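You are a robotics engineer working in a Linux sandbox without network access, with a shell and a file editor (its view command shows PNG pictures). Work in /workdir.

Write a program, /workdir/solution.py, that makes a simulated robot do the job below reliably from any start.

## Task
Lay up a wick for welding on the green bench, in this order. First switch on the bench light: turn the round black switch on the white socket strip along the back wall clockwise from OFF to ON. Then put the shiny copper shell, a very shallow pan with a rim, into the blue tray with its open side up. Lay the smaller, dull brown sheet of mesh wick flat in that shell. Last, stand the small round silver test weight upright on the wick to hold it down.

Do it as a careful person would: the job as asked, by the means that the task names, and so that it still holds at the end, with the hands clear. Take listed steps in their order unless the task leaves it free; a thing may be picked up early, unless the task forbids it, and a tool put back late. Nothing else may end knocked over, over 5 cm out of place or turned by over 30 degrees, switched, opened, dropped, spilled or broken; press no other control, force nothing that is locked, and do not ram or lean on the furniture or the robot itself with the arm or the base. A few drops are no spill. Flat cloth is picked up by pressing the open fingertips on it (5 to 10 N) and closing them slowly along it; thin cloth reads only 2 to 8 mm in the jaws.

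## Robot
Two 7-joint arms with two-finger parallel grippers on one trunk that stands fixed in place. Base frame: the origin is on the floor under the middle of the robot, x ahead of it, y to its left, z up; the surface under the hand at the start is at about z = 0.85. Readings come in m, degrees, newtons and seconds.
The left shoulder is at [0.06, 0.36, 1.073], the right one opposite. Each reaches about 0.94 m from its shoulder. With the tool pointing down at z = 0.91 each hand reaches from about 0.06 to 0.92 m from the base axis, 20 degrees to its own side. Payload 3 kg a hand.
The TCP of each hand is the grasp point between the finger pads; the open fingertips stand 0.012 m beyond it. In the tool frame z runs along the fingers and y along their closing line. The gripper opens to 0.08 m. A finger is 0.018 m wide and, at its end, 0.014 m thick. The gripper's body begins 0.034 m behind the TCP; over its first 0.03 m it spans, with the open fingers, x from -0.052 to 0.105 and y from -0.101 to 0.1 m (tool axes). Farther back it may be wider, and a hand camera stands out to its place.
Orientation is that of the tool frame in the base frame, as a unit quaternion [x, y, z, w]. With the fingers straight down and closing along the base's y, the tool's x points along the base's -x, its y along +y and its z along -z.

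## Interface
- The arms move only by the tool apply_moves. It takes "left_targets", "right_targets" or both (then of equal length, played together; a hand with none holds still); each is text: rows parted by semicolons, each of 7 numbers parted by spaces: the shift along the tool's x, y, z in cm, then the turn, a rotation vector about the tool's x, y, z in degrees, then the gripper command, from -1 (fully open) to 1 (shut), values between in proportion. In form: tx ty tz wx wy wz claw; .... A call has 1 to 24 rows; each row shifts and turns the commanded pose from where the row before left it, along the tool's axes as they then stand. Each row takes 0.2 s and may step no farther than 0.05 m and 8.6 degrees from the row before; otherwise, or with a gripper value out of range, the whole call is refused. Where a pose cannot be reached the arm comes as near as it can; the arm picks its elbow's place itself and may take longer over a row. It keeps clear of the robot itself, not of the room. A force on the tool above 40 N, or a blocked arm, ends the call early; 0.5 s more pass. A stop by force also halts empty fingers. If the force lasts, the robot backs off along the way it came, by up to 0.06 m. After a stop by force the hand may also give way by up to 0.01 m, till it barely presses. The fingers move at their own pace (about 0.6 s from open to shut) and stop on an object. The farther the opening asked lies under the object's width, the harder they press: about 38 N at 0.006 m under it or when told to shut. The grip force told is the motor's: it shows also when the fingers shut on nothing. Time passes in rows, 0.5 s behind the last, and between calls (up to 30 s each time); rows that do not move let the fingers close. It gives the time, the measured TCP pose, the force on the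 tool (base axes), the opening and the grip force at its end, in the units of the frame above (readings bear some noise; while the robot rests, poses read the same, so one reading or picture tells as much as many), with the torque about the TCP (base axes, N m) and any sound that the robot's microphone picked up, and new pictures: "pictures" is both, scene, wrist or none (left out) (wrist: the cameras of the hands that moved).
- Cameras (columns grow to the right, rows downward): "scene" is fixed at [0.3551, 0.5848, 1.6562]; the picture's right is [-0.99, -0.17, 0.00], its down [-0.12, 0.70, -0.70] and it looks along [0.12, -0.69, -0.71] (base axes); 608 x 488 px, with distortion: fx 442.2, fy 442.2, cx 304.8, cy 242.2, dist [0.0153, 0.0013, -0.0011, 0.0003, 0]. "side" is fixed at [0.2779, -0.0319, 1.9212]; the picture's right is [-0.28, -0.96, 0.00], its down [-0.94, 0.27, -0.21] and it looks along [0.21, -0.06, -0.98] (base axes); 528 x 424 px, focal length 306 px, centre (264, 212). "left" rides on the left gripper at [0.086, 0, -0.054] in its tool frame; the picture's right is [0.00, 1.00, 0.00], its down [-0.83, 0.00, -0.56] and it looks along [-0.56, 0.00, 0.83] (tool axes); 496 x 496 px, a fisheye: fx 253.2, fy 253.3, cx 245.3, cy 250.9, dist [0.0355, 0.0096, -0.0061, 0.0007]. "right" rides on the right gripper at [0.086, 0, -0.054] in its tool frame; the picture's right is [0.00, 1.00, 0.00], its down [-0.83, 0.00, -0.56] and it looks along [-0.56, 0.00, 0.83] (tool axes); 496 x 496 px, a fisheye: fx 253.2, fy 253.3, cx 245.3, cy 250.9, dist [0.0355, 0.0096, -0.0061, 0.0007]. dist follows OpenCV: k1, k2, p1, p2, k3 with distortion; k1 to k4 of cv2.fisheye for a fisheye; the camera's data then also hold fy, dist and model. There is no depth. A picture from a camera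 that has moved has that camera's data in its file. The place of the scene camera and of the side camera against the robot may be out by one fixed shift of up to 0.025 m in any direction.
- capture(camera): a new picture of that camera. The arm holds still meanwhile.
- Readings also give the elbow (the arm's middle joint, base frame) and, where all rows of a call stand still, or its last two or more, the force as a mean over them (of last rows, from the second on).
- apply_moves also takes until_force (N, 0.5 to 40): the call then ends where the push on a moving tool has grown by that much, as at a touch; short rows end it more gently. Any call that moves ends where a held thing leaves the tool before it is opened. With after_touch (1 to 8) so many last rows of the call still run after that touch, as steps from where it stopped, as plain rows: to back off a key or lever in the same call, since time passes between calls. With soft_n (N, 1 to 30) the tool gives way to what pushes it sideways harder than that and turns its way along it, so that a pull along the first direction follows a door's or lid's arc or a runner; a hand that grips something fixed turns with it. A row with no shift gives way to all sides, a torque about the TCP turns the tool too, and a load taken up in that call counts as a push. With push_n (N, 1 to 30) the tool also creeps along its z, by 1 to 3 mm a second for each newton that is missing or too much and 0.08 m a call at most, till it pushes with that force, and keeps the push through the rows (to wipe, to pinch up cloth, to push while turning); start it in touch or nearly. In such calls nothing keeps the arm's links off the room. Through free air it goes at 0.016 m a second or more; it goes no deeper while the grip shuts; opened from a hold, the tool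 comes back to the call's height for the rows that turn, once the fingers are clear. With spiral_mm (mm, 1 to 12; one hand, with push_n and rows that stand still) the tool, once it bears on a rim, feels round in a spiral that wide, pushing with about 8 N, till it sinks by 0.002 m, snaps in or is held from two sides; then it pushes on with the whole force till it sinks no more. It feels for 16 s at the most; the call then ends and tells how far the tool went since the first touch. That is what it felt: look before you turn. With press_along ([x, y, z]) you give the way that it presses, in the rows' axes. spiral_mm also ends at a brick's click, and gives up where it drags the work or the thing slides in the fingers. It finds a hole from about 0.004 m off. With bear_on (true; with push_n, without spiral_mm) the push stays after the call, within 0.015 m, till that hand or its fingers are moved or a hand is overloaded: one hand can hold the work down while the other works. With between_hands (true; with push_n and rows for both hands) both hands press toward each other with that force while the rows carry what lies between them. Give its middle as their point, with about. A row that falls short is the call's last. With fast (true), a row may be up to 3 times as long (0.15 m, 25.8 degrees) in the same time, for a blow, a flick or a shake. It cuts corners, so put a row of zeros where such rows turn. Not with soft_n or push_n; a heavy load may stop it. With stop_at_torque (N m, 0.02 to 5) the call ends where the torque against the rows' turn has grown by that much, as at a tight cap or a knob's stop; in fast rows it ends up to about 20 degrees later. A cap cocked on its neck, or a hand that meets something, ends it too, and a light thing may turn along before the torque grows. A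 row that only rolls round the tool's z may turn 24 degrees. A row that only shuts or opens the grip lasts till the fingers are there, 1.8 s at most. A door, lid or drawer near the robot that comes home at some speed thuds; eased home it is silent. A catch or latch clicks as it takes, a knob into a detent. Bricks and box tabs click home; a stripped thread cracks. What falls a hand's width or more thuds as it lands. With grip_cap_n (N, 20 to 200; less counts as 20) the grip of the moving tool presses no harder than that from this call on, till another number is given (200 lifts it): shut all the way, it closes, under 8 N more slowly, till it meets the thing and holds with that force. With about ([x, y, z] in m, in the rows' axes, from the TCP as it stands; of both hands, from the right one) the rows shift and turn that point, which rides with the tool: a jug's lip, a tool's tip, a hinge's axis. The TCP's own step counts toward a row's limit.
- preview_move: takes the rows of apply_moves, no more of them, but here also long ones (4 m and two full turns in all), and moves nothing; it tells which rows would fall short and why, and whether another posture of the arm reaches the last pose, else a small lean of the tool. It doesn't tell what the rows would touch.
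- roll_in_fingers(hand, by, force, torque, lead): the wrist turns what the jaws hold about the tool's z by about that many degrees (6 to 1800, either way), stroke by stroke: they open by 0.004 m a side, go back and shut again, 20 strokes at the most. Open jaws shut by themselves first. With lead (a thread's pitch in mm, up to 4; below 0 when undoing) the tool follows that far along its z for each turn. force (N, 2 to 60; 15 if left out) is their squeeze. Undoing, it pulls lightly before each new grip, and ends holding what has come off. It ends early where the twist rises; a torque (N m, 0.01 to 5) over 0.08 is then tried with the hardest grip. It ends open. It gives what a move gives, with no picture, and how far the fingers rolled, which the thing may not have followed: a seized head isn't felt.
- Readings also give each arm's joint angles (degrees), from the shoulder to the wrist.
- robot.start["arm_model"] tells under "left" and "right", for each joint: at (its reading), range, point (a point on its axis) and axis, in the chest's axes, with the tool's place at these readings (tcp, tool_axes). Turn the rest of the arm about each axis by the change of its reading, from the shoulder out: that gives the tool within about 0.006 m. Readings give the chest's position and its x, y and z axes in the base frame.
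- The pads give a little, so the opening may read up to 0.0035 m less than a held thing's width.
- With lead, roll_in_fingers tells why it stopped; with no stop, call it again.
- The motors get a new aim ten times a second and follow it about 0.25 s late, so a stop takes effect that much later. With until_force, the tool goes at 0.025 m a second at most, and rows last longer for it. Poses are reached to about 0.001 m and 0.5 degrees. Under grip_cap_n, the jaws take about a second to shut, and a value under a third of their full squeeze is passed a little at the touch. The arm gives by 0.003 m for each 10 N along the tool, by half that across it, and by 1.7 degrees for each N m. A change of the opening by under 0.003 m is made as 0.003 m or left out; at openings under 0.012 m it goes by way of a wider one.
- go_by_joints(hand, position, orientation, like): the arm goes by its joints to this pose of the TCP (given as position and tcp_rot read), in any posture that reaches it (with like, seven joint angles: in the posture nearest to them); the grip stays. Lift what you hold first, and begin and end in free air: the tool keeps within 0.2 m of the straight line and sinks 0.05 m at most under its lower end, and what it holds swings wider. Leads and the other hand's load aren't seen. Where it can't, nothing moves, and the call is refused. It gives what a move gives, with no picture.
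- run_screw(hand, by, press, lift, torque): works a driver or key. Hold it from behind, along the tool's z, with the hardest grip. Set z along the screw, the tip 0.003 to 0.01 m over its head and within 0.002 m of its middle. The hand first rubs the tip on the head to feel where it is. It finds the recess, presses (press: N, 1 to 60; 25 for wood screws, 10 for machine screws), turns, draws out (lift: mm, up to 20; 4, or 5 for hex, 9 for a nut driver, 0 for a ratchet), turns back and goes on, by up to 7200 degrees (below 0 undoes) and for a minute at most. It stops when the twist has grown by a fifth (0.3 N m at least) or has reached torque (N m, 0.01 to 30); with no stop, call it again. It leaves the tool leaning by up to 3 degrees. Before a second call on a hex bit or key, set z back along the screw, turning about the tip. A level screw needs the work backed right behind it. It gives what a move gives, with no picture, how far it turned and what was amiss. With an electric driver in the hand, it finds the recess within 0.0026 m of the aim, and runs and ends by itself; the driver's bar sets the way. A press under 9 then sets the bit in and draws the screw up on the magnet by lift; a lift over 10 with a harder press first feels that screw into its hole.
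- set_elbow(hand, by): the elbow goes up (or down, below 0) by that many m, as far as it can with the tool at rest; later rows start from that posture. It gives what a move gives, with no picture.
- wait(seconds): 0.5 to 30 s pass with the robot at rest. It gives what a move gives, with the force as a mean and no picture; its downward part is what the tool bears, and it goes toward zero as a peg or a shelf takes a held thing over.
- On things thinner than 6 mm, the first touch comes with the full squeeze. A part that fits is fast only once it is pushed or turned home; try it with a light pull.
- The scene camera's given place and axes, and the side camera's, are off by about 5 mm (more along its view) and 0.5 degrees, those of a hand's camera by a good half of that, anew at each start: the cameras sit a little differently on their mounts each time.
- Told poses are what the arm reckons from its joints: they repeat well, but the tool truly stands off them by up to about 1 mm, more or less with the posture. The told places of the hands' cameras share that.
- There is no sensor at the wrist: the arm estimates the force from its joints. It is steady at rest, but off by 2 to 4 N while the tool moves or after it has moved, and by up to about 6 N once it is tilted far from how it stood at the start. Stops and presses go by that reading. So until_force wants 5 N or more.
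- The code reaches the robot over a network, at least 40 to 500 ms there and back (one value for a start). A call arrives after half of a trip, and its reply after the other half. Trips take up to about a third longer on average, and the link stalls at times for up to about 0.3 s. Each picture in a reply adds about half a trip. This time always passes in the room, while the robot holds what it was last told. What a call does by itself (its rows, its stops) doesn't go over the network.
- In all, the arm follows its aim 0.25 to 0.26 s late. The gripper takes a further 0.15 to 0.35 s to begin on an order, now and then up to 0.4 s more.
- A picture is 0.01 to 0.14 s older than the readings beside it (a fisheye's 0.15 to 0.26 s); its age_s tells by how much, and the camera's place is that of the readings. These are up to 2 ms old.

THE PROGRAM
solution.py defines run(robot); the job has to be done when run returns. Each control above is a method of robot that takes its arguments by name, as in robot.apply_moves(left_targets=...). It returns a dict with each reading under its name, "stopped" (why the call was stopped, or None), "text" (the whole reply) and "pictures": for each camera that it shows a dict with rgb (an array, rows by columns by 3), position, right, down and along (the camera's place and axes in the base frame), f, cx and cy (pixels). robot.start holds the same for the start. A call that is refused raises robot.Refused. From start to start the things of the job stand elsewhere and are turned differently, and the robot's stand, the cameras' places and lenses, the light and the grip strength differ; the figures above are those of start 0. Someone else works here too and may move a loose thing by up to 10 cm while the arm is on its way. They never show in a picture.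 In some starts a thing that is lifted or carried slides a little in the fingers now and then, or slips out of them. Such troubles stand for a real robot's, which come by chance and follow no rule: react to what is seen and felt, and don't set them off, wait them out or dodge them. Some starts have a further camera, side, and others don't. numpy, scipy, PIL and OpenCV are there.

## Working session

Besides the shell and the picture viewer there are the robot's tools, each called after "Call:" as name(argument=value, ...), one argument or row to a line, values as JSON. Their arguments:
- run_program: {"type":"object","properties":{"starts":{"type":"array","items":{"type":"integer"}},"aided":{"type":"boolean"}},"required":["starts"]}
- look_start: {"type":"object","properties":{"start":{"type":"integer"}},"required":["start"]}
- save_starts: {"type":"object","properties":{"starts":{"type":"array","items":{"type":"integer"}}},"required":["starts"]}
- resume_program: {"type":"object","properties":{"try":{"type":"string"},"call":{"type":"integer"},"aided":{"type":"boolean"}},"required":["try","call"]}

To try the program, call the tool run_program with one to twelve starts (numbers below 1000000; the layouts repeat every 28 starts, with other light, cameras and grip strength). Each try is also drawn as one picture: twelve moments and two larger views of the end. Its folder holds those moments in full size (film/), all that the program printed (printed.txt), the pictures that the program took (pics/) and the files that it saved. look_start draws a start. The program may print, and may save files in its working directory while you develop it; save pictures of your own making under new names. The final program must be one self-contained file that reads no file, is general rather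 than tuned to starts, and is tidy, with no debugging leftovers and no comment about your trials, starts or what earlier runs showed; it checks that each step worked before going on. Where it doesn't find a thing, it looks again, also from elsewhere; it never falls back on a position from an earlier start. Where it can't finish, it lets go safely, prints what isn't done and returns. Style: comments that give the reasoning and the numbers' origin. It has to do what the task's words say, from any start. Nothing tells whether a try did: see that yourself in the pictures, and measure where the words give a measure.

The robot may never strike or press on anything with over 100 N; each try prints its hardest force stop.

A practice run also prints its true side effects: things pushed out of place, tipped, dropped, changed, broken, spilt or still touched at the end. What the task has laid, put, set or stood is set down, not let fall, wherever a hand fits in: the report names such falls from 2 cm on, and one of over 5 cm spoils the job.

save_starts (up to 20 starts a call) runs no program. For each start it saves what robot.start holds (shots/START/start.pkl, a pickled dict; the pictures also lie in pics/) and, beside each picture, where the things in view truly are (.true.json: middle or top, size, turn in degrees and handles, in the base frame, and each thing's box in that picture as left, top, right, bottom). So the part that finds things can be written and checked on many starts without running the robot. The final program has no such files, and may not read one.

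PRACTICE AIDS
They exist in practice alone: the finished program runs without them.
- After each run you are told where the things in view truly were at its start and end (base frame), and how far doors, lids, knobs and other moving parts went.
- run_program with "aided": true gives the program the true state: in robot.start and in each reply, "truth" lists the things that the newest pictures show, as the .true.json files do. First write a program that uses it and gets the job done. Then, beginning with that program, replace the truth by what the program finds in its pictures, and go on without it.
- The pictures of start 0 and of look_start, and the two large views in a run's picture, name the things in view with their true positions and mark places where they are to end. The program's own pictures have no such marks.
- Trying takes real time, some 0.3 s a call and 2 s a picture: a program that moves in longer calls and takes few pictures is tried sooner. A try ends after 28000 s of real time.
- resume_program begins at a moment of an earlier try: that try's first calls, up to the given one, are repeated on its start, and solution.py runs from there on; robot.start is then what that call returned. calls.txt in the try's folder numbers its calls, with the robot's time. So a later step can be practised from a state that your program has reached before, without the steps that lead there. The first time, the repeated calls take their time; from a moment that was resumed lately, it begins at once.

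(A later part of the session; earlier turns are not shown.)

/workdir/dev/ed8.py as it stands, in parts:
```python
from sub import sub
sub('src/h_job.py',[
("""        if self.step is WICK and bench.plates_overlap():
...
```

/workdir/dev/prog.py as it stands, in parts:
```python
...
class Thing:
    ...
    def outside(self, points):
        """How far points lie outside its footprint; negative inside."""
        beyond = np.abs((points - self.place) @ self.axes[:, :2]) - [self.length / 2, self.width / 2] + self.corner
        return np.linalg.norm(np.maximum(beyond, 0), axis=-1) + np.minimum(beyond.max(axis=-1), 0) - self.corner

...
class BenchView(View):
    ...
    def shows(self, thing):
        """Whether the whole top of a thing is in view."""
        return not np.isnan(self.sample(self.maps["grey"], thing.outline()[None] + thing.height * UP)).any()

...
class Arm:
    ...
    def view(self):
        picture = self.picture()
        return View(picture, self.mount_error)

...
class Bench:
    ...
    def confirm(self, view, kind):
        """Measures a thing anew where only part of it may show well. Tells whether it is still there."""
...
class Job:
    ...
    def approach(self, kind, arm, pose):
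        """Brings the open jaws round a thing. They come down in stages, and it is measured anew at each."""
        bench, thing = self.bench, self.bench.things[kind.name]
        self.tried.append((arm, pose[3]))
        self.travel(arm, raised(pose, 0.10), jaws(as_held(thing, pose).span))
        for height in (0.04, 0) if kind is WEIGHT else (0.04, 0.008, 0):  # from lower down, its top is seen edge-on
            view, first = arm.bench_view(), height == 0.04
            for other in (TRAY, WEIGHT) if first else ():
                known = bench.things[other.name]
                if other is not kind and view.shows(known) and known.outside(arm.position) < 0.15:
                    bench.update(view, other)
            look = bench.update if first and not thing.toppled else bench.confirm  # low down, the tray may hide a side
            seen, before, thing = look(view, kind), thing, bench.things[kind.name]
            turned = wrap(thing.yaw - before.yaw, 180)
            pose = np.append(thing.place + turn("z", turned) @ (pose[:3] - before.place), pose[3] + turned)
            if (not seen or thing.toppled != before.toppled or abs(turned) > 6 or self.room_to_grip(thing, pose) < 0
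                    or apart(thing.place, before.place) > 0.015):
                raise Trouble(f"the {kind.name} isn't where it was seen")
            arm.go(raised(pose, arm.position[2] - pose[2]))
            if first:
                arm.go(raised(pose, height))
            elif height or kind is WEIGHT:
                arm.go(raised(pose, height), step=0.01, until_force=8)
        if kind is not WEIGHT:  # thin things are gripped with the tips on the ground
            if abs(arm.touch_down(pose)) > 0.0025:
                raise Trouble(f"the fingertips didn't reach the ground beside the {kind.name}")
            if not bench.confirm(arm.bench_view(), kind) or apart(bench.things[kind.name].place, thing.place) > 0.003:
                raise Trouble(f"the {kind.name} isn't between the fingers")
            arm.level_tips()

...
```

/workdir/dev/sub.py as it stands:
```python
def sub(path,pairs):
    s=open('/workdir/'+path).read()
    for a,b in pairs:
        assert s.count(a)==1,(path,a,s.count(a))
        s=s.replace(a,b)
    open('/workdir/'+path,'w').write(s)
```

```bash
cd /workdir; sed -n 158,246p runs/056_start11221/trace.txt | grep -v " fit " | cut -c1-150 | grep -n -v "^  \[" 
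```

```text
1:     next_action ##### step wick: wick None
7:      find weight 0.65 [ 0.4489 -0.0767  0.8588] 0.0 err [ 124.9 -151.7] z8.8 y12.0 tilt0 
8:      find wick 1.00 [ 0.3531 -0.0194  0.85  ] 124.1 err [0.1 0.6] z0.0 y0.1 tilt0 
11:     confirm wick True err [-0.1  0.5] z0.0 y0.1 tilt0 
14:     confirm wick True err [-0.6  0.7] z0.0 y0.1 tilt0 
17:     confirm wick True err [-0.7  0.5] z0.0 y0.3 tilt0 
48:>> With the wick: there is no room to set the wick down
53:     confirm tray True err [0.5 2.2] z0.0 y-0.3 tilt0 
54:     confirm shell True err [-0.2 -0.4] z0.0 y-1.4 tilt0 
55:      find wick 1.00 [ 0.353  -0.0195  0.85  ] 124.2 err [-0.   0.5] z0.0 y0.2 tilt0 
56:     next_action ##### step shell: weight None
62:      find weight 0.51 [0.3239 0.0723 0.85  ] 0.0 err [-0.1 -2.7] z0.0 y12.0 tilt0 
63:>> With the weight: the weight isn't where it was seen
66:     confirm tray False err [0.5 2.2] z0.0 y-0.3 tilt0 
67:      find tray 0.28
68:     confirm shell True err [ 0.8 -1. ] z0.0 y-0.5 tilt0 
69:      find weight 0.93 [0.3229 0.0743 0.85  ] 0.0 err [-1.1 -0.7] z0.0 y12.0 tilt0 
75:     confirm tray True err [-0.4 -0.8] z0.0 y0.2 tilt0 
76:      find shell 0.94 [ 0.4808 -0.0612  0.854 ] 173.0 err [-0.2 -1.2] z0.0 y0.0 tilt0 
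77:     next_action ##### step wick: wick None
```

```bash
cd /workdir/dev; cat > ed10.py <<'E'
from sub import sub
sub('src/h_job.py',[
("""                if other is not kind and view.shows(known) and known.outside(arm.position) < 0.15:
""","""                near = other is not kind and view.shows(known) and known.outside(arm.position) < 0.15
                if near and not bench.confirm(view, other):  # a wide search might prefer a glint on the shell
"""),
])
E
python ed10.py; cd ..; sh dev/build.sh src/z_dbg.py; awk 'length>120' dev/prog.py
```

```text
(no output)
```

Call:
run_program(
  starts=[11224,11225,11226,11227,14007,14021,14002,14004,14006,14010,14015,14020],
  aided=true,
)

```text
start 11224: the program ran to its end; ended at 245 s after 149 calls; force stops 0; side effects: none; picture: runs/057_start11224/film.png
truly, at the start (base frame, m): wick bench light switch middle [0.929, -0.02, 1.05], turned to 0.0 degrees (shut 0.0, open 90.0); clean shell middle [0.444, -0.19, 0.852], turned 107.0 degrees; wick tray top [0.509, 0.147, 0.854], turned 92.0 degrees; mesh wick middle [0.301, 0.012, 0.851], turned -58.0 degrees; test weight middle [0.277, 0.156, 0.872], turned 105.0 degrees; spot welder ram middle [0.635, -0.45, 1.049], slid to -0.0 (shut 0.0, open 0.04); spot welder lever middle [0.674, -0.501, 1.172], turned to -0.0 degrees (shut 0.0, open 75.0); spot welder power switch middle [0.548, -0.22, 0.91], turned to 0.0 degrees (shut 0.0, open 90.0); wick tray middle [0.509, 0.147, 0.864], turned 92.0 degrees; powder can middle [0.765, -0.319, 1.574], turned -92.0 degrees; powder can middle [0.764, -0.199, 1.574], turned -88.0 degrees; powder can middle [0.764, -0.435, 1.574], turned -87.0 degrees
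truly, at the end (base frame, m): wick bench light switch middle [0.929, -0.02, 1.05], turned to 90.0 degrees (shut 0.0, open 90.0); clean shell middle [0.509, 0.147, 0.856], turned -178.0 degrees; wick tray top [0.509, 0.147, 0.854], turned 92.0 degrees; mesh wick middle [0.509, 0.146, 0.858], turned 2.0 degrees; test weight middle [0.51, 0.148, 0.881], turned 107.0 degrees; wick tray middle [0.509, 0.147, 0.864], turned 92.0 degrees; contact thermometer middle [0.375, 0.764, 0.862], turned 70.0 degrees
truly, parts that move: wick bench light switch turns from 0 (shut) to 90 (open) degrees: 0 at the start, 0 to 90 on the way, 90 at the end; spot welder ram slides from 0 (shut) to 40 (open) mm: -0 at the start, -0 to -0 on the way, -0 at the end; spot welder lever turns from 0 (shut) to 75 (open) degrees: -0 at the start, -0 to -0 on the way, -0 at the end; spot welder power switch turns from 0 (shut) to 90 (open) degrees: 0 at the start, 0 to 0 on the way, 0 at the end; wick bench shells drawer slides from 0 (shut) to 384 (open) mm: 0 at the start, 0 to 0 on the way, 0 at the end; wick bench powder drawer slides from 0 (shut) to 384 (open) mm: 0 at the start, 0 to 0 on the way, 0 at the end
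With the wick: the wick slipped out of the fingers
With the wick: the wick slipped out of the fingers
With the wick: the jaws didn't close on the wick
END wick [0. 1. 2.] yaw 0 tilt 0 | weight [-1.1 -2.  23. ] tilt 0 | shell [ 0.  0. -8.] 0
Done: the light switched on, the shell in the tray, the wick in the shell, the weight upright on the wick

start 11225: the program ran to its end; ended at 305 s after 179 calls; force stops 0; side effects: none; picture: runs/057_start11225/film.png
truly, at the start (base frame, m): wick bench light switch middle [0.929, 0.03, 1.05], turned to 0.0 degrees (shut 0.0, open 90.0); clean shell middle [0.416, -0.172, 0.852], turned 177.0 degrees; wick tray top [0.384, 0.094, 0.854], turned 18.0 degrees; mesh wick middle [0.264, 0.271, 0.851], turned -42.0 degrees; test weight middle [0.469, 0.293, 0.872], turned -76.0 degrees; spot welder ram middle [0.635, -0.4, 1.049], slid to -0.0 (shut 0.0, open 0.04); spot welder power switch middle [0.548, -0.17, 0.91], turned to 0.0 degrees (shut 0.0, open 90.0); spot welder lever middle [0.674, -0.451, 1.172], turned to -0.0 degrees (shut 0.0, open 75.0); wick tray middle [0.384, 0.094, 0.864], turned 18.0 degrees; powder can middle [0.764, -0.149, 1.574], turned -88.0 degrees
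truly, at the end (base frame, m): wick bench light switch middle [0.929, 0.03, 1.05], turned to 90.0 degrees (shut 0.0, open 90.0); clean shell middle [0.363, 0.074, 0.856], turned -160.0 degrees; wick tray top [0.386, 0.079, 0.854], turned 22.0 degrees; mesh wick middle [0.362, 0.074, 0.858], turned 21.0 degrees; test weight middle [0.365, 0.074, 0.881], turned -70.0 degrees; wick tray middle [0.386, 0.079, 0.864], turned 22.0 degrees; spot welder power switch middle [0.548, -0.17, 0.91], turned to 0.0 degrees (shut 0.0, open 90.0); hand brush middle [0.29, -0.761, 0.889], turned 90.0 degrees; spot welder lever middle [0.674, -0.451, 1.172], turned to -0.0 degrees (shut 0.0, open 75.0); spot welder ram middle [0.635, -0.4, 1.049], slid to -0.0 (shut 0.0, open 0.04); powder spoon middle [0.39, -0.68, 0.857], turned -10.0 degrees; powder cup middle [0.43, -0.77, 0.888], turned 90.0 degrees
truly, parts that move: wick bench light switch turns from 0 (shut) to 90 (open) degrees: 0 at the start, 0 to 90 on the way, 90 at the end; spot welder ram slides from 0 (shut) to 40 (open) mm: -0 at the start, -0 to -0 on the way, -0 at the end; spot welder power switch turns from 0 (shut) to 90 (open) degrees: 0 at the start, 0 to 0 on the way, 0 at the end; spot welder lever turns from 0 (shut) to 75 (open) degrees: -0 at the start, -0 to -0 on the way, -0 at the end; wick bench shells drawer slides from 0 (shut) to 384 (open) mm: 0 at the start, 0 to 0 on the way, 0 at the end
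With the shell: the shell slipped out of the fingers
With the wick: the wick slipped out of the fingers
With the wick: the jaws didn't close on the wick
With the wick: the wick slipped out of the fingers
END wick [ 0.9 -0.3  2. ] yaw 1 tilt 0 | weight [-2.8  1.  23. ] tilt 0 | shell [-23.   4.  -8.] 0
Done: the light switched on, the shell in the tray, the wick in the shell, the weight upright on the wick

start 11226: the program ran to its end; ended at 264 s after 142 calls; force stops 0; side effects: none; picture: runs/057_start11226/film.png
truly, at the start (base frame, m): wick bench light switch middle [0.929, 0.03, 1.05], turned to 0.0 degrees (shut 0.0, open 90.0); clean shell middle [0.33, -0.317, 0.852], turned 74.0 degrees; wick tray top [0.472, -0.136, 0.854], turned -86.0 degrees; mesh wick middle [0.274, -0.016, 0.851], turned -61.0 degrees; test weight middle [0.382, 0.239, 0.872], turned 97.0 degrees; spot welder ram middle [0.635, -0.4, 1.049], slid to -0.0 (shut 0.0, open 0.04); spot welder power switch middle [0.548, -0.17, 0.91], turned to 0.0 degrees (shut 0.0, open 90.0); spot welder lever middle [0.674, -0.451, 1.172], turned to -0.0 degrees (shut 0.0, open 75.0); wick tray middle [0.472, -0.136, 0.864], turned -86.0 degrees
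truly, at the end (base frame, m): wick bench light switch middle [0.929, 0.03, 1.05], turned to 90.0 degrees (shut 0.0, open 90.0); clean shell middle [0.458, -0.118, 0.856], turned -176.0 degrees; wick tray top [0.472, -0.136, 0.854], turned -86.0 degrees; mesh wick middle [0.458, -0.119, 0.858], turned 4.0 degrees; test weight middle [0.457, -0.117, 0.881], turned 55.0 degrees; spot welder power switch middle [0.548, -0.17, 0.91], turned to 0.0 degrees (shut 0.0, open 90.0); wick tray middle [0.472, -0.136, 0.864], turned -86.0 degrees; spot welder ram middle [0.635, -0.4, 1.049], slid to -0.0 (shut 0.0, open 0.04); spot welder lever middle [0.674, -0.451, 1.172], turned to -0.0 degrees (shut 0.0, open 75.0); contact thermometer middle [0.375, 0.814, 0.862], turned 70.0 degrees
truly, parts that move: wick bench light switch turns from 0 (shut) to 90 (open) degrees: 0 at the start, 0 to 90 on the way, 90 at the end; spot welder ram slides from 0 (shut) to 40 (open) mm: -0 at the start, -0 to -0 on the way, -0 at the end; spot welder power switch turns from 0 (shut) to 90 (open) degrees: 0 at the start, 0 to 0 on the way, 0 at the end; spot welder lever turns from 0 (shut) to 75 (open) degrees: -0 at the start, -0 to -0 on the way, -0 at the end; wick bench shells drawer slides from 0 (shut) to 384 (open) mm: 0 at the start, 0 to 0 on the way, 0 at the end
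With the shell: the shell slipped out of the fingers
With the shell: the shell isn't where it was seen
With the wick: the wick slipped out of the fingers
With the wick: the wick slipped out of the fingers
END wick [0.1 1.  2. ] yaw 0 tilt 0 | weight [ 0.9 -2.1 23. ] tilt 0 | shell [-19. -13.  -8.] 0
Done: the light switched on, the shell in the tray, the wick in the shell, the weight upright on the wick

start 11227: the program ran to its end; ended at 195 s after 101 calls; force stops 0; side effects: none; picture: runs/057_start11227/film.png
truly, at the start (base frame, m): wick bench light switch middle [0.929, -0.07, 1.05], turned to 0.0 degrees (shut 0.0, open 90.0); clean shell middle [0.45, -0.178, 0.852], turned 164.0 degrees; wick tray top [0.507, 0.16, 0.854], turned 158.0 degrees; mesh wick middle [0.302, -0.112, 0.851], turned 46.0 degrees; test weight middle [0.338, 0.105, 0.872], turned -3.0 degrees; spot welder lever middle [0.673, -0.551, 1.172], turned to -0.0 degrees (shut 0.0, open 75.0); spot welder ram middle [0.635, -0.5, 1.049], slid to -0.0 (shut 0.0, open 0.04); spot welder power switch middle [0.548, -0.27, 0.91], turned to 0.0 degrees (shut 0.0, open 90.0); wick tray middle [0.507, 0.16, 0.864], turned 158.0 degrees; mesh roll middle [0.76, 0.07, 1.6], turned -91.0 degrees
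truly, at the end (base frame, m): wick bench light switch middle [0.929, -0.07, 1.05], turned to 90.0 degrees (shut 0.0, open 90.0); clean shell middle [0.507, 0.16, 0.856], turned 158.0 degrees; wick tray top [0.507, 0.16, 0.854], turned 158.0 degrees; mesh wick middle [0.507, 0.162, 0.858], turned -22.0 degrees; test weight middle [0.508, 0.16, 0.881], turned 5.0 degrees; wick tray middle [0.507, 0.16, 0.864], turned 158.0 degrees; spot welder lever middle [0.673, -0.551, 1.172], turned to -0.0 degrees (shut 0.0, open 75.0); spot welder ram middle [0.635, -0.5, 1.049], slid to -0.0 (shut 0.0, open 0.04); hand brush middle [0.29, -0.861, 0.889], turned 90.0 degrees
truly, parts that move: wick bench light switch turns from 0 (shut) to 90 (open) degrees: 0 at the start, 0 to 90 on the way, 90 at the end; spot welder lever turns from 0 (shut) to 75 (open) degrees: -0 at the start, -0 to -0 on the way, -0 at the end; spot welder ram slides from 0 (shut) to 40 (open) mm: -0 at the start, -0 to -0 on the way, -0 at the end; spot welder power switch turns from 0 (shut) to 90 (open) degrees: 0 at the start, 0 to 0 on the way, 0 at the end; wick bench shells drawer slides from 0 (shut) to 384 (open) mm: 0 at the start, 0 to 0 on the way, 0 at the end
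With the wick: the wick isn't where it was seen
END wick [ 0.7 -1.9  2. ] yaw 0 tilt 0 | weight [-1.7  1.5 23. ] tilt 0 | shell [ 0.  0. -8.] 0
Done: the light switched on, the shell in the tray, the wick in the shell, the weight upright on the wick

start 14007: the program ran to its end; ended at 220 s after 112 calls; force stops 0; side effects: none; picture: runs/057_start14007/film.png
truly, at the start (base frame, m): wick bench light switch middle [0.979, -0.07, 1.05], turned to 0.0 degrees (shut 0.0, open 90.0); clean shell middle [0.337, -0.393, 0.852], turned -81.0 degrees; wick tray top [0.544, 0.139, 0.854], turned -148.0 degrees; mesh wick middle [0.432, -0.089, 0.851], turned 0.0 degrees; test weight middle [0.507, -0.038, 0.872], turned -17.0 degrees; spot welder ram middle [0.685, -0.5, 1.049], slid to -0.0 (shut 0.0, open 0.04); spot welder lever middle [0.723, -0.551, 1.172], turned to -0.0 degrees (shut 0.0, open 75.0); spot welder power switch middle [0.598, -0.27, 0.91], turned to 0.0 degrees (shut 0.0, open 90.0); wick tray middle [0.544, 0.139, 0.864], turned -148.0 degrees
truly, at the end (base frame, m): wick bench light switch middle [0.979, -0.07, 1.05], turned to 90.0 degrees (shut 0.0, open 90.0); clean shell middle [0.55, 0.129, 0.856], turned -58.0 degrees; wick tray top [0.544, 0.139, 0.854], turned -148.0 degrees; mesh wick middle [0.55, 0.129, 0.858], turned -57.0 degrees; test weight middle [0.551, 0.128, 0.881], turned -14.0 degrees; wick tray middle [0.544, 0.139, 0.864], turned -148.0 degrees; spot welder ram middle [0.685, -0.5, 1.049], slid to -0.0 (shut 0.0, open 0.04); spot welder lever middle [0.723, -0.551, 1.172], turned to -0.0 degrees (shut 0.0, open 75.0); spot welder power switch middle [0.598, -0.27, 0.91], turned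 to 0.0 degrees (shut 0.0, open 90.0); hand brush middle [0.34, -0.861, 0.889], turned 90.0 degrees
truly, parts that move: wick bench light switch turns from 0 (shut) to 90 (open) degrees: 0 at the start, 0 to 90 on the way, 90 at the end; spot welder ram slides from 0 (shut) to 40 (open) mm: -0 at the start, -0 to -0 on the way, -0 at the end; spot welder lever turns from 0 (shut) to 75 (open) degrees: -0 at the start, -0 to -0 on the way, -0 at the end; spot welder power switch turns from 0 (shut) to 90 (open) degrees: 0 at the start, 0 to 0 on the way, 0 at the end; wick bench shells drawer slides from 0 (shut) to 384 (open) mm: 0 at the start, 0 to 0 on the way, 0 at the end
With the shell: the fingertips didn't reach the ground beside the shell
END wick [0. 0. 2.] yaw 1 tilt 0 | weight [ 1.4  0.3 23. ] tilt 0 | shell [ 0. 12. -8.] 0
Done: the light switched on, the shell in the tray, the wick in the shell, the weight upright on the wick

start 14021: the program ran to its end; ended at 254 s after 128 calls; force stops 0; side effects: none; picture: runs/057_start14021/film.png
truly, at the start (base frame, m): wick bench light switch middle [0.979, -0.07, 1.05], turned to 0.0 degrees (shut 0.0, open 90.0); clean shell middle [0.517, -0.286, 0.852], turned -127.0 degrees; wick tray top [0.481, -0.06, 0.854], turned 83.0 degrees; mesh wick middle [0.313, -0.05, 0.851], turned -61.0 degrees; test weight middle [0.324, 0.075, 0.872], turned 168.0 degrees; spot welder power switch middle [0.598, -0.27, 0.91], turned to 0.0 degrees (shut 0.0, open 90.0); spot welder ram middle [0.685, -0.5, 1.049], slid to -0.0 (shut 0.0, open 0.04); mesh roll middle [0.81, 0.07, 1.6], turned -91.0 degrees; spot welder lever middle [0.724, -0.551, 1.172], turned to -0.0 degrees (shut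 0.0, open 75.0)
truly, at the end (base frame, m): wick bench light switch middle [0.979, -0.07, 1.05], turned to 90.0 degrees (shut 0.0, open 90.0); clean shell middle [0.481, -0.057, 0.856], turned 173.0 degrees; wick tray top [0.481, -0.06, 0.854], turned 83.0 degrees; mesh wick middle [0.481, -0.057, 0.858], turned -7.0 degrees; test weight middle [0.481, -0.056, 0.881], turned 160.0 degrees; wick tray middle [0.481, -0.06, 0.864], turned 83.0 degrees; spot welder power switch middle [0.598, -0.27, 0.91], turned to 0.0 degrees (shut 0.0, open 90.0); contact thermometer middle [0.425, 0.714, 0.862], turned 70.0 degrees
truly, parts that move: wick bench light switch turns from 0 (shut) to 90 (open) degrees: 0 at the start, 0 to 90 on the way, 90 at the end; spot welder power switch turns from 0 (shut) to 90 (open) degrees: 0 at the start, 0 to 0 on the way, 0 at the end; spot welder ram slides from 0 (shut) to 40 (open) mm: -0 at the start, -0 to -0 on the way, -0 at the end; spot welder lever turns from 0 (shut) to 75 (open) degrees: -0 at the start, -0 to -0 on the way, -0 at the end; wick bench shells drawer slides from 0 (shut) to 384 (open) mm: 0 at the start, 0 to 0 on the way, 0 at the end; wick bench powder drawer slides from 0 (shut) to 384 (open) mm: 0 at the start, 0 to 0 on the way, 0 at the end
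With the shell: the shell slipped out of the fingers
END wick [0. 0. 2.] yaw 0 tilt 0 | weight [ 0.1 -1.  23. ] tilt 0 | shell [ 3.  0. -8.] 0
Done: the light switched on, the shell in the tray, the wick in the shell, the weight upright on the wick

start 14002: the program ran to its end; ended at 553 s after 332 calls; force stops 0; side effects: none; picture: runs/057_start14002/film.png
truly, at the start (base frame, m): wick bench light switch middle [0.929, 0.03, 1.05], turned to 0.0 degrees (shut 0.0, open 90.0); clean shell middle [0.4, -0.141, 0.852], turned -108.0 degrees; wick tray top [0.496, 0.205, 0.854], turned 44.0 degrees; mesh wick middle [0.436, -0.006, 0.851], turned -177.0 degrees; test weight middle [0.291, 0.099, 0.872], turned 86.0 degrees; spot welder power switch middle [0.548, -0.17, 0.91], turned to 0.0 degrees (shut 0.0, open 90.0); spot welder ram middle [0.635, -0.4, 1.049], slid to -0.0 (shut 0.0, open 0.04); spot welder lever middle [0.673, -0.451, 1.172], turned to -0.0 degrees (shut 0.0, open 75.0); wick tray middle [0.496, 0.205, 0.864], turned 44.0 degrees; powder can middle [0.764, -0.149, 1.574], turned -88.0 degrees
truly, at the end (base frame, m): wick bench light switch middle [0.929, 0.03, 1.05], turned to 90.0 degrees (shut 0.0, open 90.0); clean shell middle [0.518, 0.234, 0.856], turned -46.0 degrees; wick tray top [0.494, 0.202, 0.854], turned 43.0 degrees; mesh wick middle [0.517, 0.233, 0.858], turned 134.0 degrees; test weight middle [0.518, 0.235, 0.881], turned 90.0 degrees; wick tray middle [0.494, 0.202, 0.864], turned 43.0 degrees; contact thermometer middle [0.375, 0.814, 0.862], turned 70.0 degrees
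truly, parts that move: wick bench light switch turns from 0 (shut) to 90 (open) degrees: 0 at the start, 0 to 90 on the way, 90 at the end; spot welder power switch turns from 0 (shut) to 90 (open) degrees: 0 at the start, 0 to 0 on the way, 0 at the end; spot welder ram slides from 0 (shut) to 40 (open) mm: -0 at the start, -0 to -0 on the way, -0 at the end; spot welder lever turns from 0 (shut) to 75 (open) degrees: -0 at the start, -0 to -0 on the way, -0 at the end; wick bench shells drawer slides from 0 (shut) to 384 (open) mm: 0 at the start, 0 to 0 on the way, 0 at the end
With the shell: the shell slipped out of the fingers
With the wick: the wick slipped out of the fingers
With the wick: the jaws didn't close on the wick
With the wick: the wick slipped out of the fingers
With the weight: the weight slipped out of the fingers
END wick [ 0.  -1.4  2. ] yaw 0 tilt 0 | weight [-0.7  2.1 23. ] tilt 0 | shell [39.  7. -8.] 0
Done: the light switched on, the shell in the tray, the wick in the shell, the weight upright on the wick

start 14004: the program ran to its end; ended at 175 s after 90 calls; force stops 0; side effects: none; picture: runs/057_start14004/film.png
truly, at the start (base frame, m): wick bench light switch middle [0.929, 0.03, 1.05], turned to 0.0 degrees (shut 0.0, open 90.0); clean shell middle [0.427, -0.253, 0.852], turned 73.0 degrees; wick tray top [0.501, 0.073, 0.854], turned -65.0 degrees; mesh wick middle [0.28, 0.131, 0.851], turned -72.0 degrees; test weight middle [0.473, 0.249, 0.872], turned 20.0 degrees; spot welder lever middle [0.674, -0.451, 1.172], turned to -0.0 degrees (shut 0.0, open 75.0); spot welder ram middle [0.635, -0.4, 1.049], slid to -0.0 (shut 0.0, open 0.04); spot welder power switch middle [0.548, -0.17, 0.91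], turned to 0.0 degrees (shut 0.0, open 90.0); mesh roll middle [0.759, 0.17, 1.6], turned -91.0 degrees; wick tray middle [0.501, 0.073, 0.864], turned -65.0 degrees
truly, at the end (base frame, m): wick bench light switch middle [0.929, 0.03, 1.05], turned to 90.0 degrees (shut 0.0, open 90.0); clean shell middle [0.502, 0.073, 0.856], turned 25.0 degrees; wick tray top [0.501, 0.073, 0.854], turned -65.0 degrees; mesh wick middle [0.502, 0.073, 0.858], turned -155.0 degrees; test weight middle [0.503, 0.072, 0.881], turned 14.0 degrees; wick tray middle [0.501, 0.073, 0.864], turned -65.0 degrees; spot welder power switch middle [0.548, -0.17, 0.91], turned to 0.0 degrees (shut 0.0, open 90.0); hand brush middle [0.29, -0.761, 0.889], turned 90.0 degrees; spot welder lever middle [0.674, -0.451, 1.172], turned to -0.0 degrees (shut 0.0, open 75.0); spot welder ram middle [0.635, -0.4, 1.049], slid to -0.0 (shut 0.0, open 0.04); powder spoon middle [0.39, -0.68, 0.857], turned -10.0 degrees; powder cup middle [0.43, -0.77, 0.888], turned 90.0 degrees
truly, parts that move: wick bench light switch turns from 0 (shut) to 90 (open) degrees: 0 at the start, 0 to 90 on the way, 90 at the end; spot welder lever turns from 0 (shut) to 75 (open) degrees: -0 at the start, -0 to -0 on the way, -0 at the end; spot welder ram slides from 0 (shut) to 40 (open) mm: -0 at the start, -0 to -0 on the way, -0 at the end; spot welder power switch turns from 0 (shut) to 90 (open) degrees: 0 at the start, 0 to 0 on the way, 0 at the end; wick bench shells drawer slides from 0 (shut) to 384 (open) mm: 0 at the start, 0 to 0 on the way, 0 at the end
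END wick [0. 0. 2.] yaw 0 tilt 0 | weight [ 0.5 -1.3 23. ] tilt 0 | shell [ 0.  1. -8.] 0
Done: the light switched on, the shell in the tray, the wick in the shell, the weight upright on the wick

start 14006: the program ran to its end; ended at 317 s after 163 calls; force stops 0; side effects: none; picture: runs/057_start14006/film.png
truly, at the start (base frame, m): wick bench light switch middle [0.929, -0.07, 1.05], turned to 0.0 degrees (shut 0.0, open 90.0); clean shell middle [0.413, -0.42, 0.852], turned -160.0 degrees; wick tray top [0.509, 0.025, 0.854], turned 2.0 degrees; mesh wick middle [0.424, -0.189, 0.851], turned -129.0 degrees; test weight middle [0.339, 0.199, 0.872], turned -168.0 degrees; spot welder lever middle [0.673, -0.551, 1.172], turned to -0.0 degrees (shut 0.0, open 75.0); spot welder ram middle [0.635, -0.5, 1.049], slid to -0.0 (shut 0.0, open 0.04); spot welder power switch middle [0.548, -0.27, 0.91], turned to 0.0 degrees (shut 0.0, open 90.0); powder can middle [0.765, -0.369, 1.574], turned -92.0 degrees; wick tray middle [0.509, 0.025, 0.864], turned 2.0 degrees; powder can middle [0.764, -0.249, 1.574], turned -88.0 degrees; powder can middle [0.764, -0.485, 1.574], turned -87.0 degrees; mesh roll middle [0.76, -0.142, 1.6], turned -87.0 degrees
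truly, at the end (base frame, m): wick bench light switch middle [0.929, -0.07, 1.05], turned to 90.0 degrees (shut 0.0, open 90.0); clean shell middle [0.505, 0.023, 0.856], turned -88.0 degrees; wick tray top [0.51, 0.012, 0.854], turned 3.0 degrees; mesh wick middle [0.506, 0.024, 0.858], turned -88.0 degrees; test weight middle [0.505, 0.024, 0.881], turned -176.0 degrees; wick tray middle [0.51, 0.012, 0.864], turned 3.0 degrees; contact thermometer middle [0.375, 0.714, 0.862], turned 70.0 degrees; spot welder power switch middle [0.548, -0.27, 0.91], turned to 0.0 degrees (shut 0.0, open 90.0)
truly, parts that move: wick bench light switch turns from 0 (shut) to 90 (open) degrees: 0 at the start, 0 to 90 on the way, 90 at the end; spot welder lever turns from 0 (shut) to 75 (open) degrees: -0 at the start, -0 to -0 on the way, -0 at the end; spot welder ram slides from 0 (shut) to 40 (open) mm: -0 at the start, -0 to -0 on the way, -0 at the end; spot welder power switch turns from 0 (shut) to 90 (open) degrees: 0 at the start, 0 to 0 on the way, 0 at the end
With the wick: the wick slipped out of the fingers
With the weight: the weight slipped out of the fingers
END wick [-1.  1.  2.] yaw 0 tilt 0 | weight [-0. -1. 23.] tilt 0 | shell [-4. 11. -8.] 0
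Done: the light switched on, the shell in the tray, the wick in the shell, the weight upright on the wick

start 14010: the program ran to its end; ended at 401 s after 233 calls; force stops 0; side effects: none; picture: runs/057_start14010/film.png
truly, at the start (base frame, m): wick bench light switch middle [0.929, 0.03, 1.05], turned to 0.0 degrees (shut 0.0, open 90.0); clean shell middle [0.5, -0.188, 0.852], turned -108.0 degrees; wick tray top [0.504, 0.062, 0.854], turned -95.0 degrees; mesh wick middle [0.349, -0.101, 0.851], turned -47.0 degrees; test weight middle [0.402, 0.266, 0.872], turned 114.0 degrees; spot welder lever middle [0.674, -0.451, 1.172], turned to -0.0 degrees (shut 0.0, open 75.0); spot welder ram middle [0.635, -0.4, 1.049], slid to -0.0 (shut 0.0, open 0.04); powder can middle [0.764, -0.149, 1.574], turned -88.0 degrees; spot welder power switch middle [0.548, -0.17, 0.91], turned to 0.0 degrees (shut 0.0, open 90.0); powder can middle [0.764, -0.385, 1.574], turned -87.0 degrees; mesh roll middle [0.76, -0.041, 1.6], turned -87.0 degrees; wick tray middle [0.504, 0.062, 0.864], turned -95.0 degrees
truly, at the end (base frame, m): wick bench light switch middle [0.929, 0.03, 1.05], turned to 90.0 degrees (shut 0.0, open 90.0); clean shell middle [0.492, 0.064, 0.856], turned 175.0 degrees; wick tray top [0.504, 0.062, 0.854], turned -95.0 degrees; mesh wick middle [0.492, 0.063, 0.858], turned -5.0 degrees; test weight middle [0.492, 0.064, 0.881], turned 110.0 degrees; wick tray middle [0.504, 0.062, 0.864], turned -95.0 degrees; spot welder power switch middle [0.548, -0.17, 0.91], turned to 0.0 degrees (shut 0.0, open 90.0); hand brush middle [0.29, -0.761, 0.889], turned 90.0 degrees; spot welder lever middle [0.674, -0.451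, 1.172], turned to -0.0 degrees (shut 0.0, open 75.0); spot welder ram middle [0.635, -0.4, 1.049], slid to -0.0 (shut 0.0, open 0.04); powder spoon middle [0.39, -0.68, 0.857], turned -10.0 degrees; powder cup middle [0.43, -0.77, 0.888], turned 90.0 degrees
truly, parts that move: wick bench light switch turns from 0 (shut) to 90 (open) degrees: 0 at the start, 0 to 90 on the way, 90 at the end; spot welder lever turns from 0 (shut) to 75 (open) degrees: -0 at the start, -0 to -0 on the way, -0 at the end; spot welder ram slides from 0 (shut) to 40 (open) mm: -0 at the start, -0 to -0 on the way, -0 at the end; spot welder power switch turns from 0 (shut) to 90 (open) degrees: 0 at the start, 0 to 0 on the way, 0 at the end; wick bench shells drawer slides from 0 (shut) to 384 (open) mm: 0 at the start, 0 to 0 on the way, 0 at the end; wick bench powder drawer slides from 0 (shut) to 384 (open) mm: 0 at the start, 0 to 0 on the way, 0 at the end
With the wick: the wick slipped out of the fingers
With the wick: the wick slipped out of the fingers
With the wick: the wick slipped out of the fingers
With the wick: the wick slipped out of the fingers
With the wick: the wick slipped out of the fingers
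END wick [-0.1  1.   2. ] yaw 0 tilt 0 | weight [ 0.1 -1.  23. ] tilt 0 | shell [ -1. -12.  -8.] 0
Done: the light switched on, the shell in the tray, the wick in the shell, the weight upright on the wick

start 14015: the program ran to its end; ended at 361 s after 204 calls; force stops 0; side effects: none; picture: runs/057_start14015/film.png
truly, at the start (base frame, m): wick bench light switch middle [0.929, -0.02, 1.05], turned to 0.0 degrees (shut 0.0, open 90.0); clean shell middle [0.277, -0.155, 0.852], turned 100.0 degrees; wick tray top [0.487, 0.16, 0.854], turned 167.0 degrees; mesh wick middle [0.329, -0.054, 0.851], turned 44.0 degrees; test weight middle [0.323, 0.024, 0.872], turned 168.0 degrees; spot welder lever middle [0.673, -0.501, 1.172], turned to -0.0 degrees (shut 0.0, open 75.0); spot welder ram middle [0.635, -0.45, 1.049], slid to -0.0 (shut 0.0, open 0.04); spot welder power switch middle [0.548, -0.22, 0.91], turned to 0.0 degrees (shut 0.0, open 90.0); powder can middle [0.764, -0.199, 1.574], turned -88.0 degrees; mesh roll middle [0.76, -0.092, 1.6], turned -87.0 degrees; wick tray middle [0.487, 0.16, 0.864], turned 167.0 degrees
truly, at the end (base frame, m): wick bench light switch middle [0.929, -0.02, 1.05], turned to 90.0 degrees (shut 0.0, open 90.0); clean shell middle [0.487, 0.159, 0.856], turned 77.0 degrees; wick tray top [0.487, 0.16, 0.854], turned 167.0 degrees; mesh wick middle [0.487, 0.16, 0.858], turned 78.0 degrees; test weight middle [0.486, 0.158, 0.881], turned 170.0 degrees; wick tray middle [0.487, 0.16, 0.864], turned 167.0 degrees; spot welder lever middle [0.673, -0.501, 1.172], turned to -0.0 degrees (shut 0.0, open 75.0); spot welder ram middle [0.635, -0.45, 1.049], slid to -0.0 (shut 0.0,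 open 0.04); spot welder power switch middle [0.548, -0.22, 0.91], turned to 0.0 degrees (shut 0.0, open 90.0); hand brush middle [0.29, -0.811, 0.889], turned 90.0 degrees; powder spoon middle [0.39, -0.73, 0.857], turned -10.0 degrees
truly, parts that move: wick bench light switch turns from 0 (shut) to 90 (open) degrees: 0 at the start, 0 to 90 on the way, 90 at the end; spot welder lever turns from 0 (shut) to 75 (open) degrees: -0 at the start, -0 to -0 on the way, -0 at the end; spot welder ram slides from 0 (shut) to 40 (open) mm: -0 at the start, -0 to -0 on the way, -0 at the end; spot welder power switch turns from 0 (shut) to 90 (open) degrees: 0 at the start, 0 to 0 on the way, 0 at the end
With the shell: the shell isn't where it was seen
With the shell: the shell slipped out of the fingers
With the shell: the shell slipped out of the fingers
With the shell: the shell slipped out of the fingers
With the wick: the wick slipped out of the fingers
END wick [1.  0.2 2. ] yaw 1 tilt 0 | weight [-2.2  0.5 23. ] tilt 0 | shell [-0.  1. -8.] 0
Done: the light switched on, the shell in the tray, the wick in the shell, the weight upright on the wick

start 14020: the program ran to its end; ended at 214 s after 116 calls; force stops 0; side effects: none; picture: runs/057_start14020/film.png
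truly, at the start (base frame, m): wick bench light switch middle [0.929, -0.07, 1.05], turned to 0.0 degrees (shut 0.0, open 90.0); clean shell middle [0.343, -0.42, 0.852], turned 67.0 degrees; wick tray top [0.5, -0.049, 0.855], turned -80.0 degrees; mesh wick middle [0.324, -0.175, 0.851], turned 134.0 degrees; test weight middle [0.391, 0.186, 0.872], turned 90.0 degrees; spot welder lever middle [0.673, -0.551, 1.172], turned to -0.0 degrees (shut 0.0, open 75.0); spot welder ram middle [0.635, -0.5, 1.049], slid to -0.0 (shut 0.0, open 0.04); powder can middle [0.765, -0.369, 1.574], turned -92.0 degrees; spot welder power switch middle [0.548, -0.27, 0.91], turned to 0.0 degrees (shut 0.0, open 90.0); powder can middle [0.764, -0.485, 1.574], turned -87.0 degrees; wick tray middle [0.5, -0.049, 0.865], turned -80.0 degrees; powder can middle [0.764, -0.249, 1.574], turned -88.0 degrees; mesh roll middle [0.76, 0.07, 1.6], turned -91.0 degrees; mesh roll middle [0.76, -0.034, 1.6], turned -90.0 degrees
truly, at the end (base frame, m): wick bench light switch middle [0.929, -0.07, 1.05], turned to 90.0 degrees (shut 0.0, open 90.0); clean shell middle [0.486, -0.031, 0.856], turned 10.0 degrees; wick tray top [0.5, -0.049, 0.855], turned -80.0 degrees; mesh wick middle [0.485, -0.032, 0.859], turned -170.0 degrees; test weight middle [0.486, -0.032, 0.881], turned 86.0 degrees; wick tray middle [0.5, -0.049, 0.865], turned -80.0 degrees; spot welder power switch middle [0.548, -0.27, 0.91], turned to 0.0 degrees (shut 0.0, open 90.0); spot welder lever middle [0.673, -0.551, 1.172], turned to -0.0 degrees (shut 0.0, open 75.0); spot welder ram middle [0.635, -0.5, 1.049], slid to -0.0 (shut 0.0, open 0.04); hand brush middle [0.29, -0.861, 0.889], turned 90.0 degrees
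truly, parts that move: wick bench light switch turns from 0 (shut) to 90 (open) degrees: 0 at the start, 0 to 90 on the way, 90 at the end; spot welder lever turns from 0 (shut) to 75 (open) degrees: -0 at the start, -0 to -0 on the way, -0 at the end; spot welder ram slides from 0 (shut) to 40 (open) mm: -0 at the start, -0 to -0 on the way, -0 at the end; spot welder power switch turns from 0 (shut) to 90 (open) degrees: 0 at the start, 0 to 0 on the way, 0 at the end; wick bench powder drawer slides from 0 (shut) to 384 (open) mm: 0 at the start, 0 to 0 on the way, 0 at the end
With the wick: the wick isn't where it was seen
With the wick: the wick slipped out of the fingers
END wick [-1.2 -0.8  3. ] yaw 0 tilt 1 | weight [ 1.  -0.2 22. ] tilt 1 | shell [-20. -11.  -9.] 1
Done: the light switched on, the shell in the tray, the wick in the shell, the weight upright on the wick
```

```bash
cd /workdir && cp dev/prog.py solution.py && cp dev/prog.py final_v3.py && wc -l solution.py && python3 -m py_compile solution.py && grep -n -i -E "truth|open\(|imwrite|\.save|debug|trace|pickle" solution.py | head
```

```text
1597 solution.py
692:    def open(self, width=OPEN):
750:    arm.open(0.026)
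763:        arm.open(0.026)
792:                arm.open()
1255:            arm.open(jaws(load.span))
1349:            arm.open(load.span + 0.010)
1473:            arm.open(jaws(weight.width))
```

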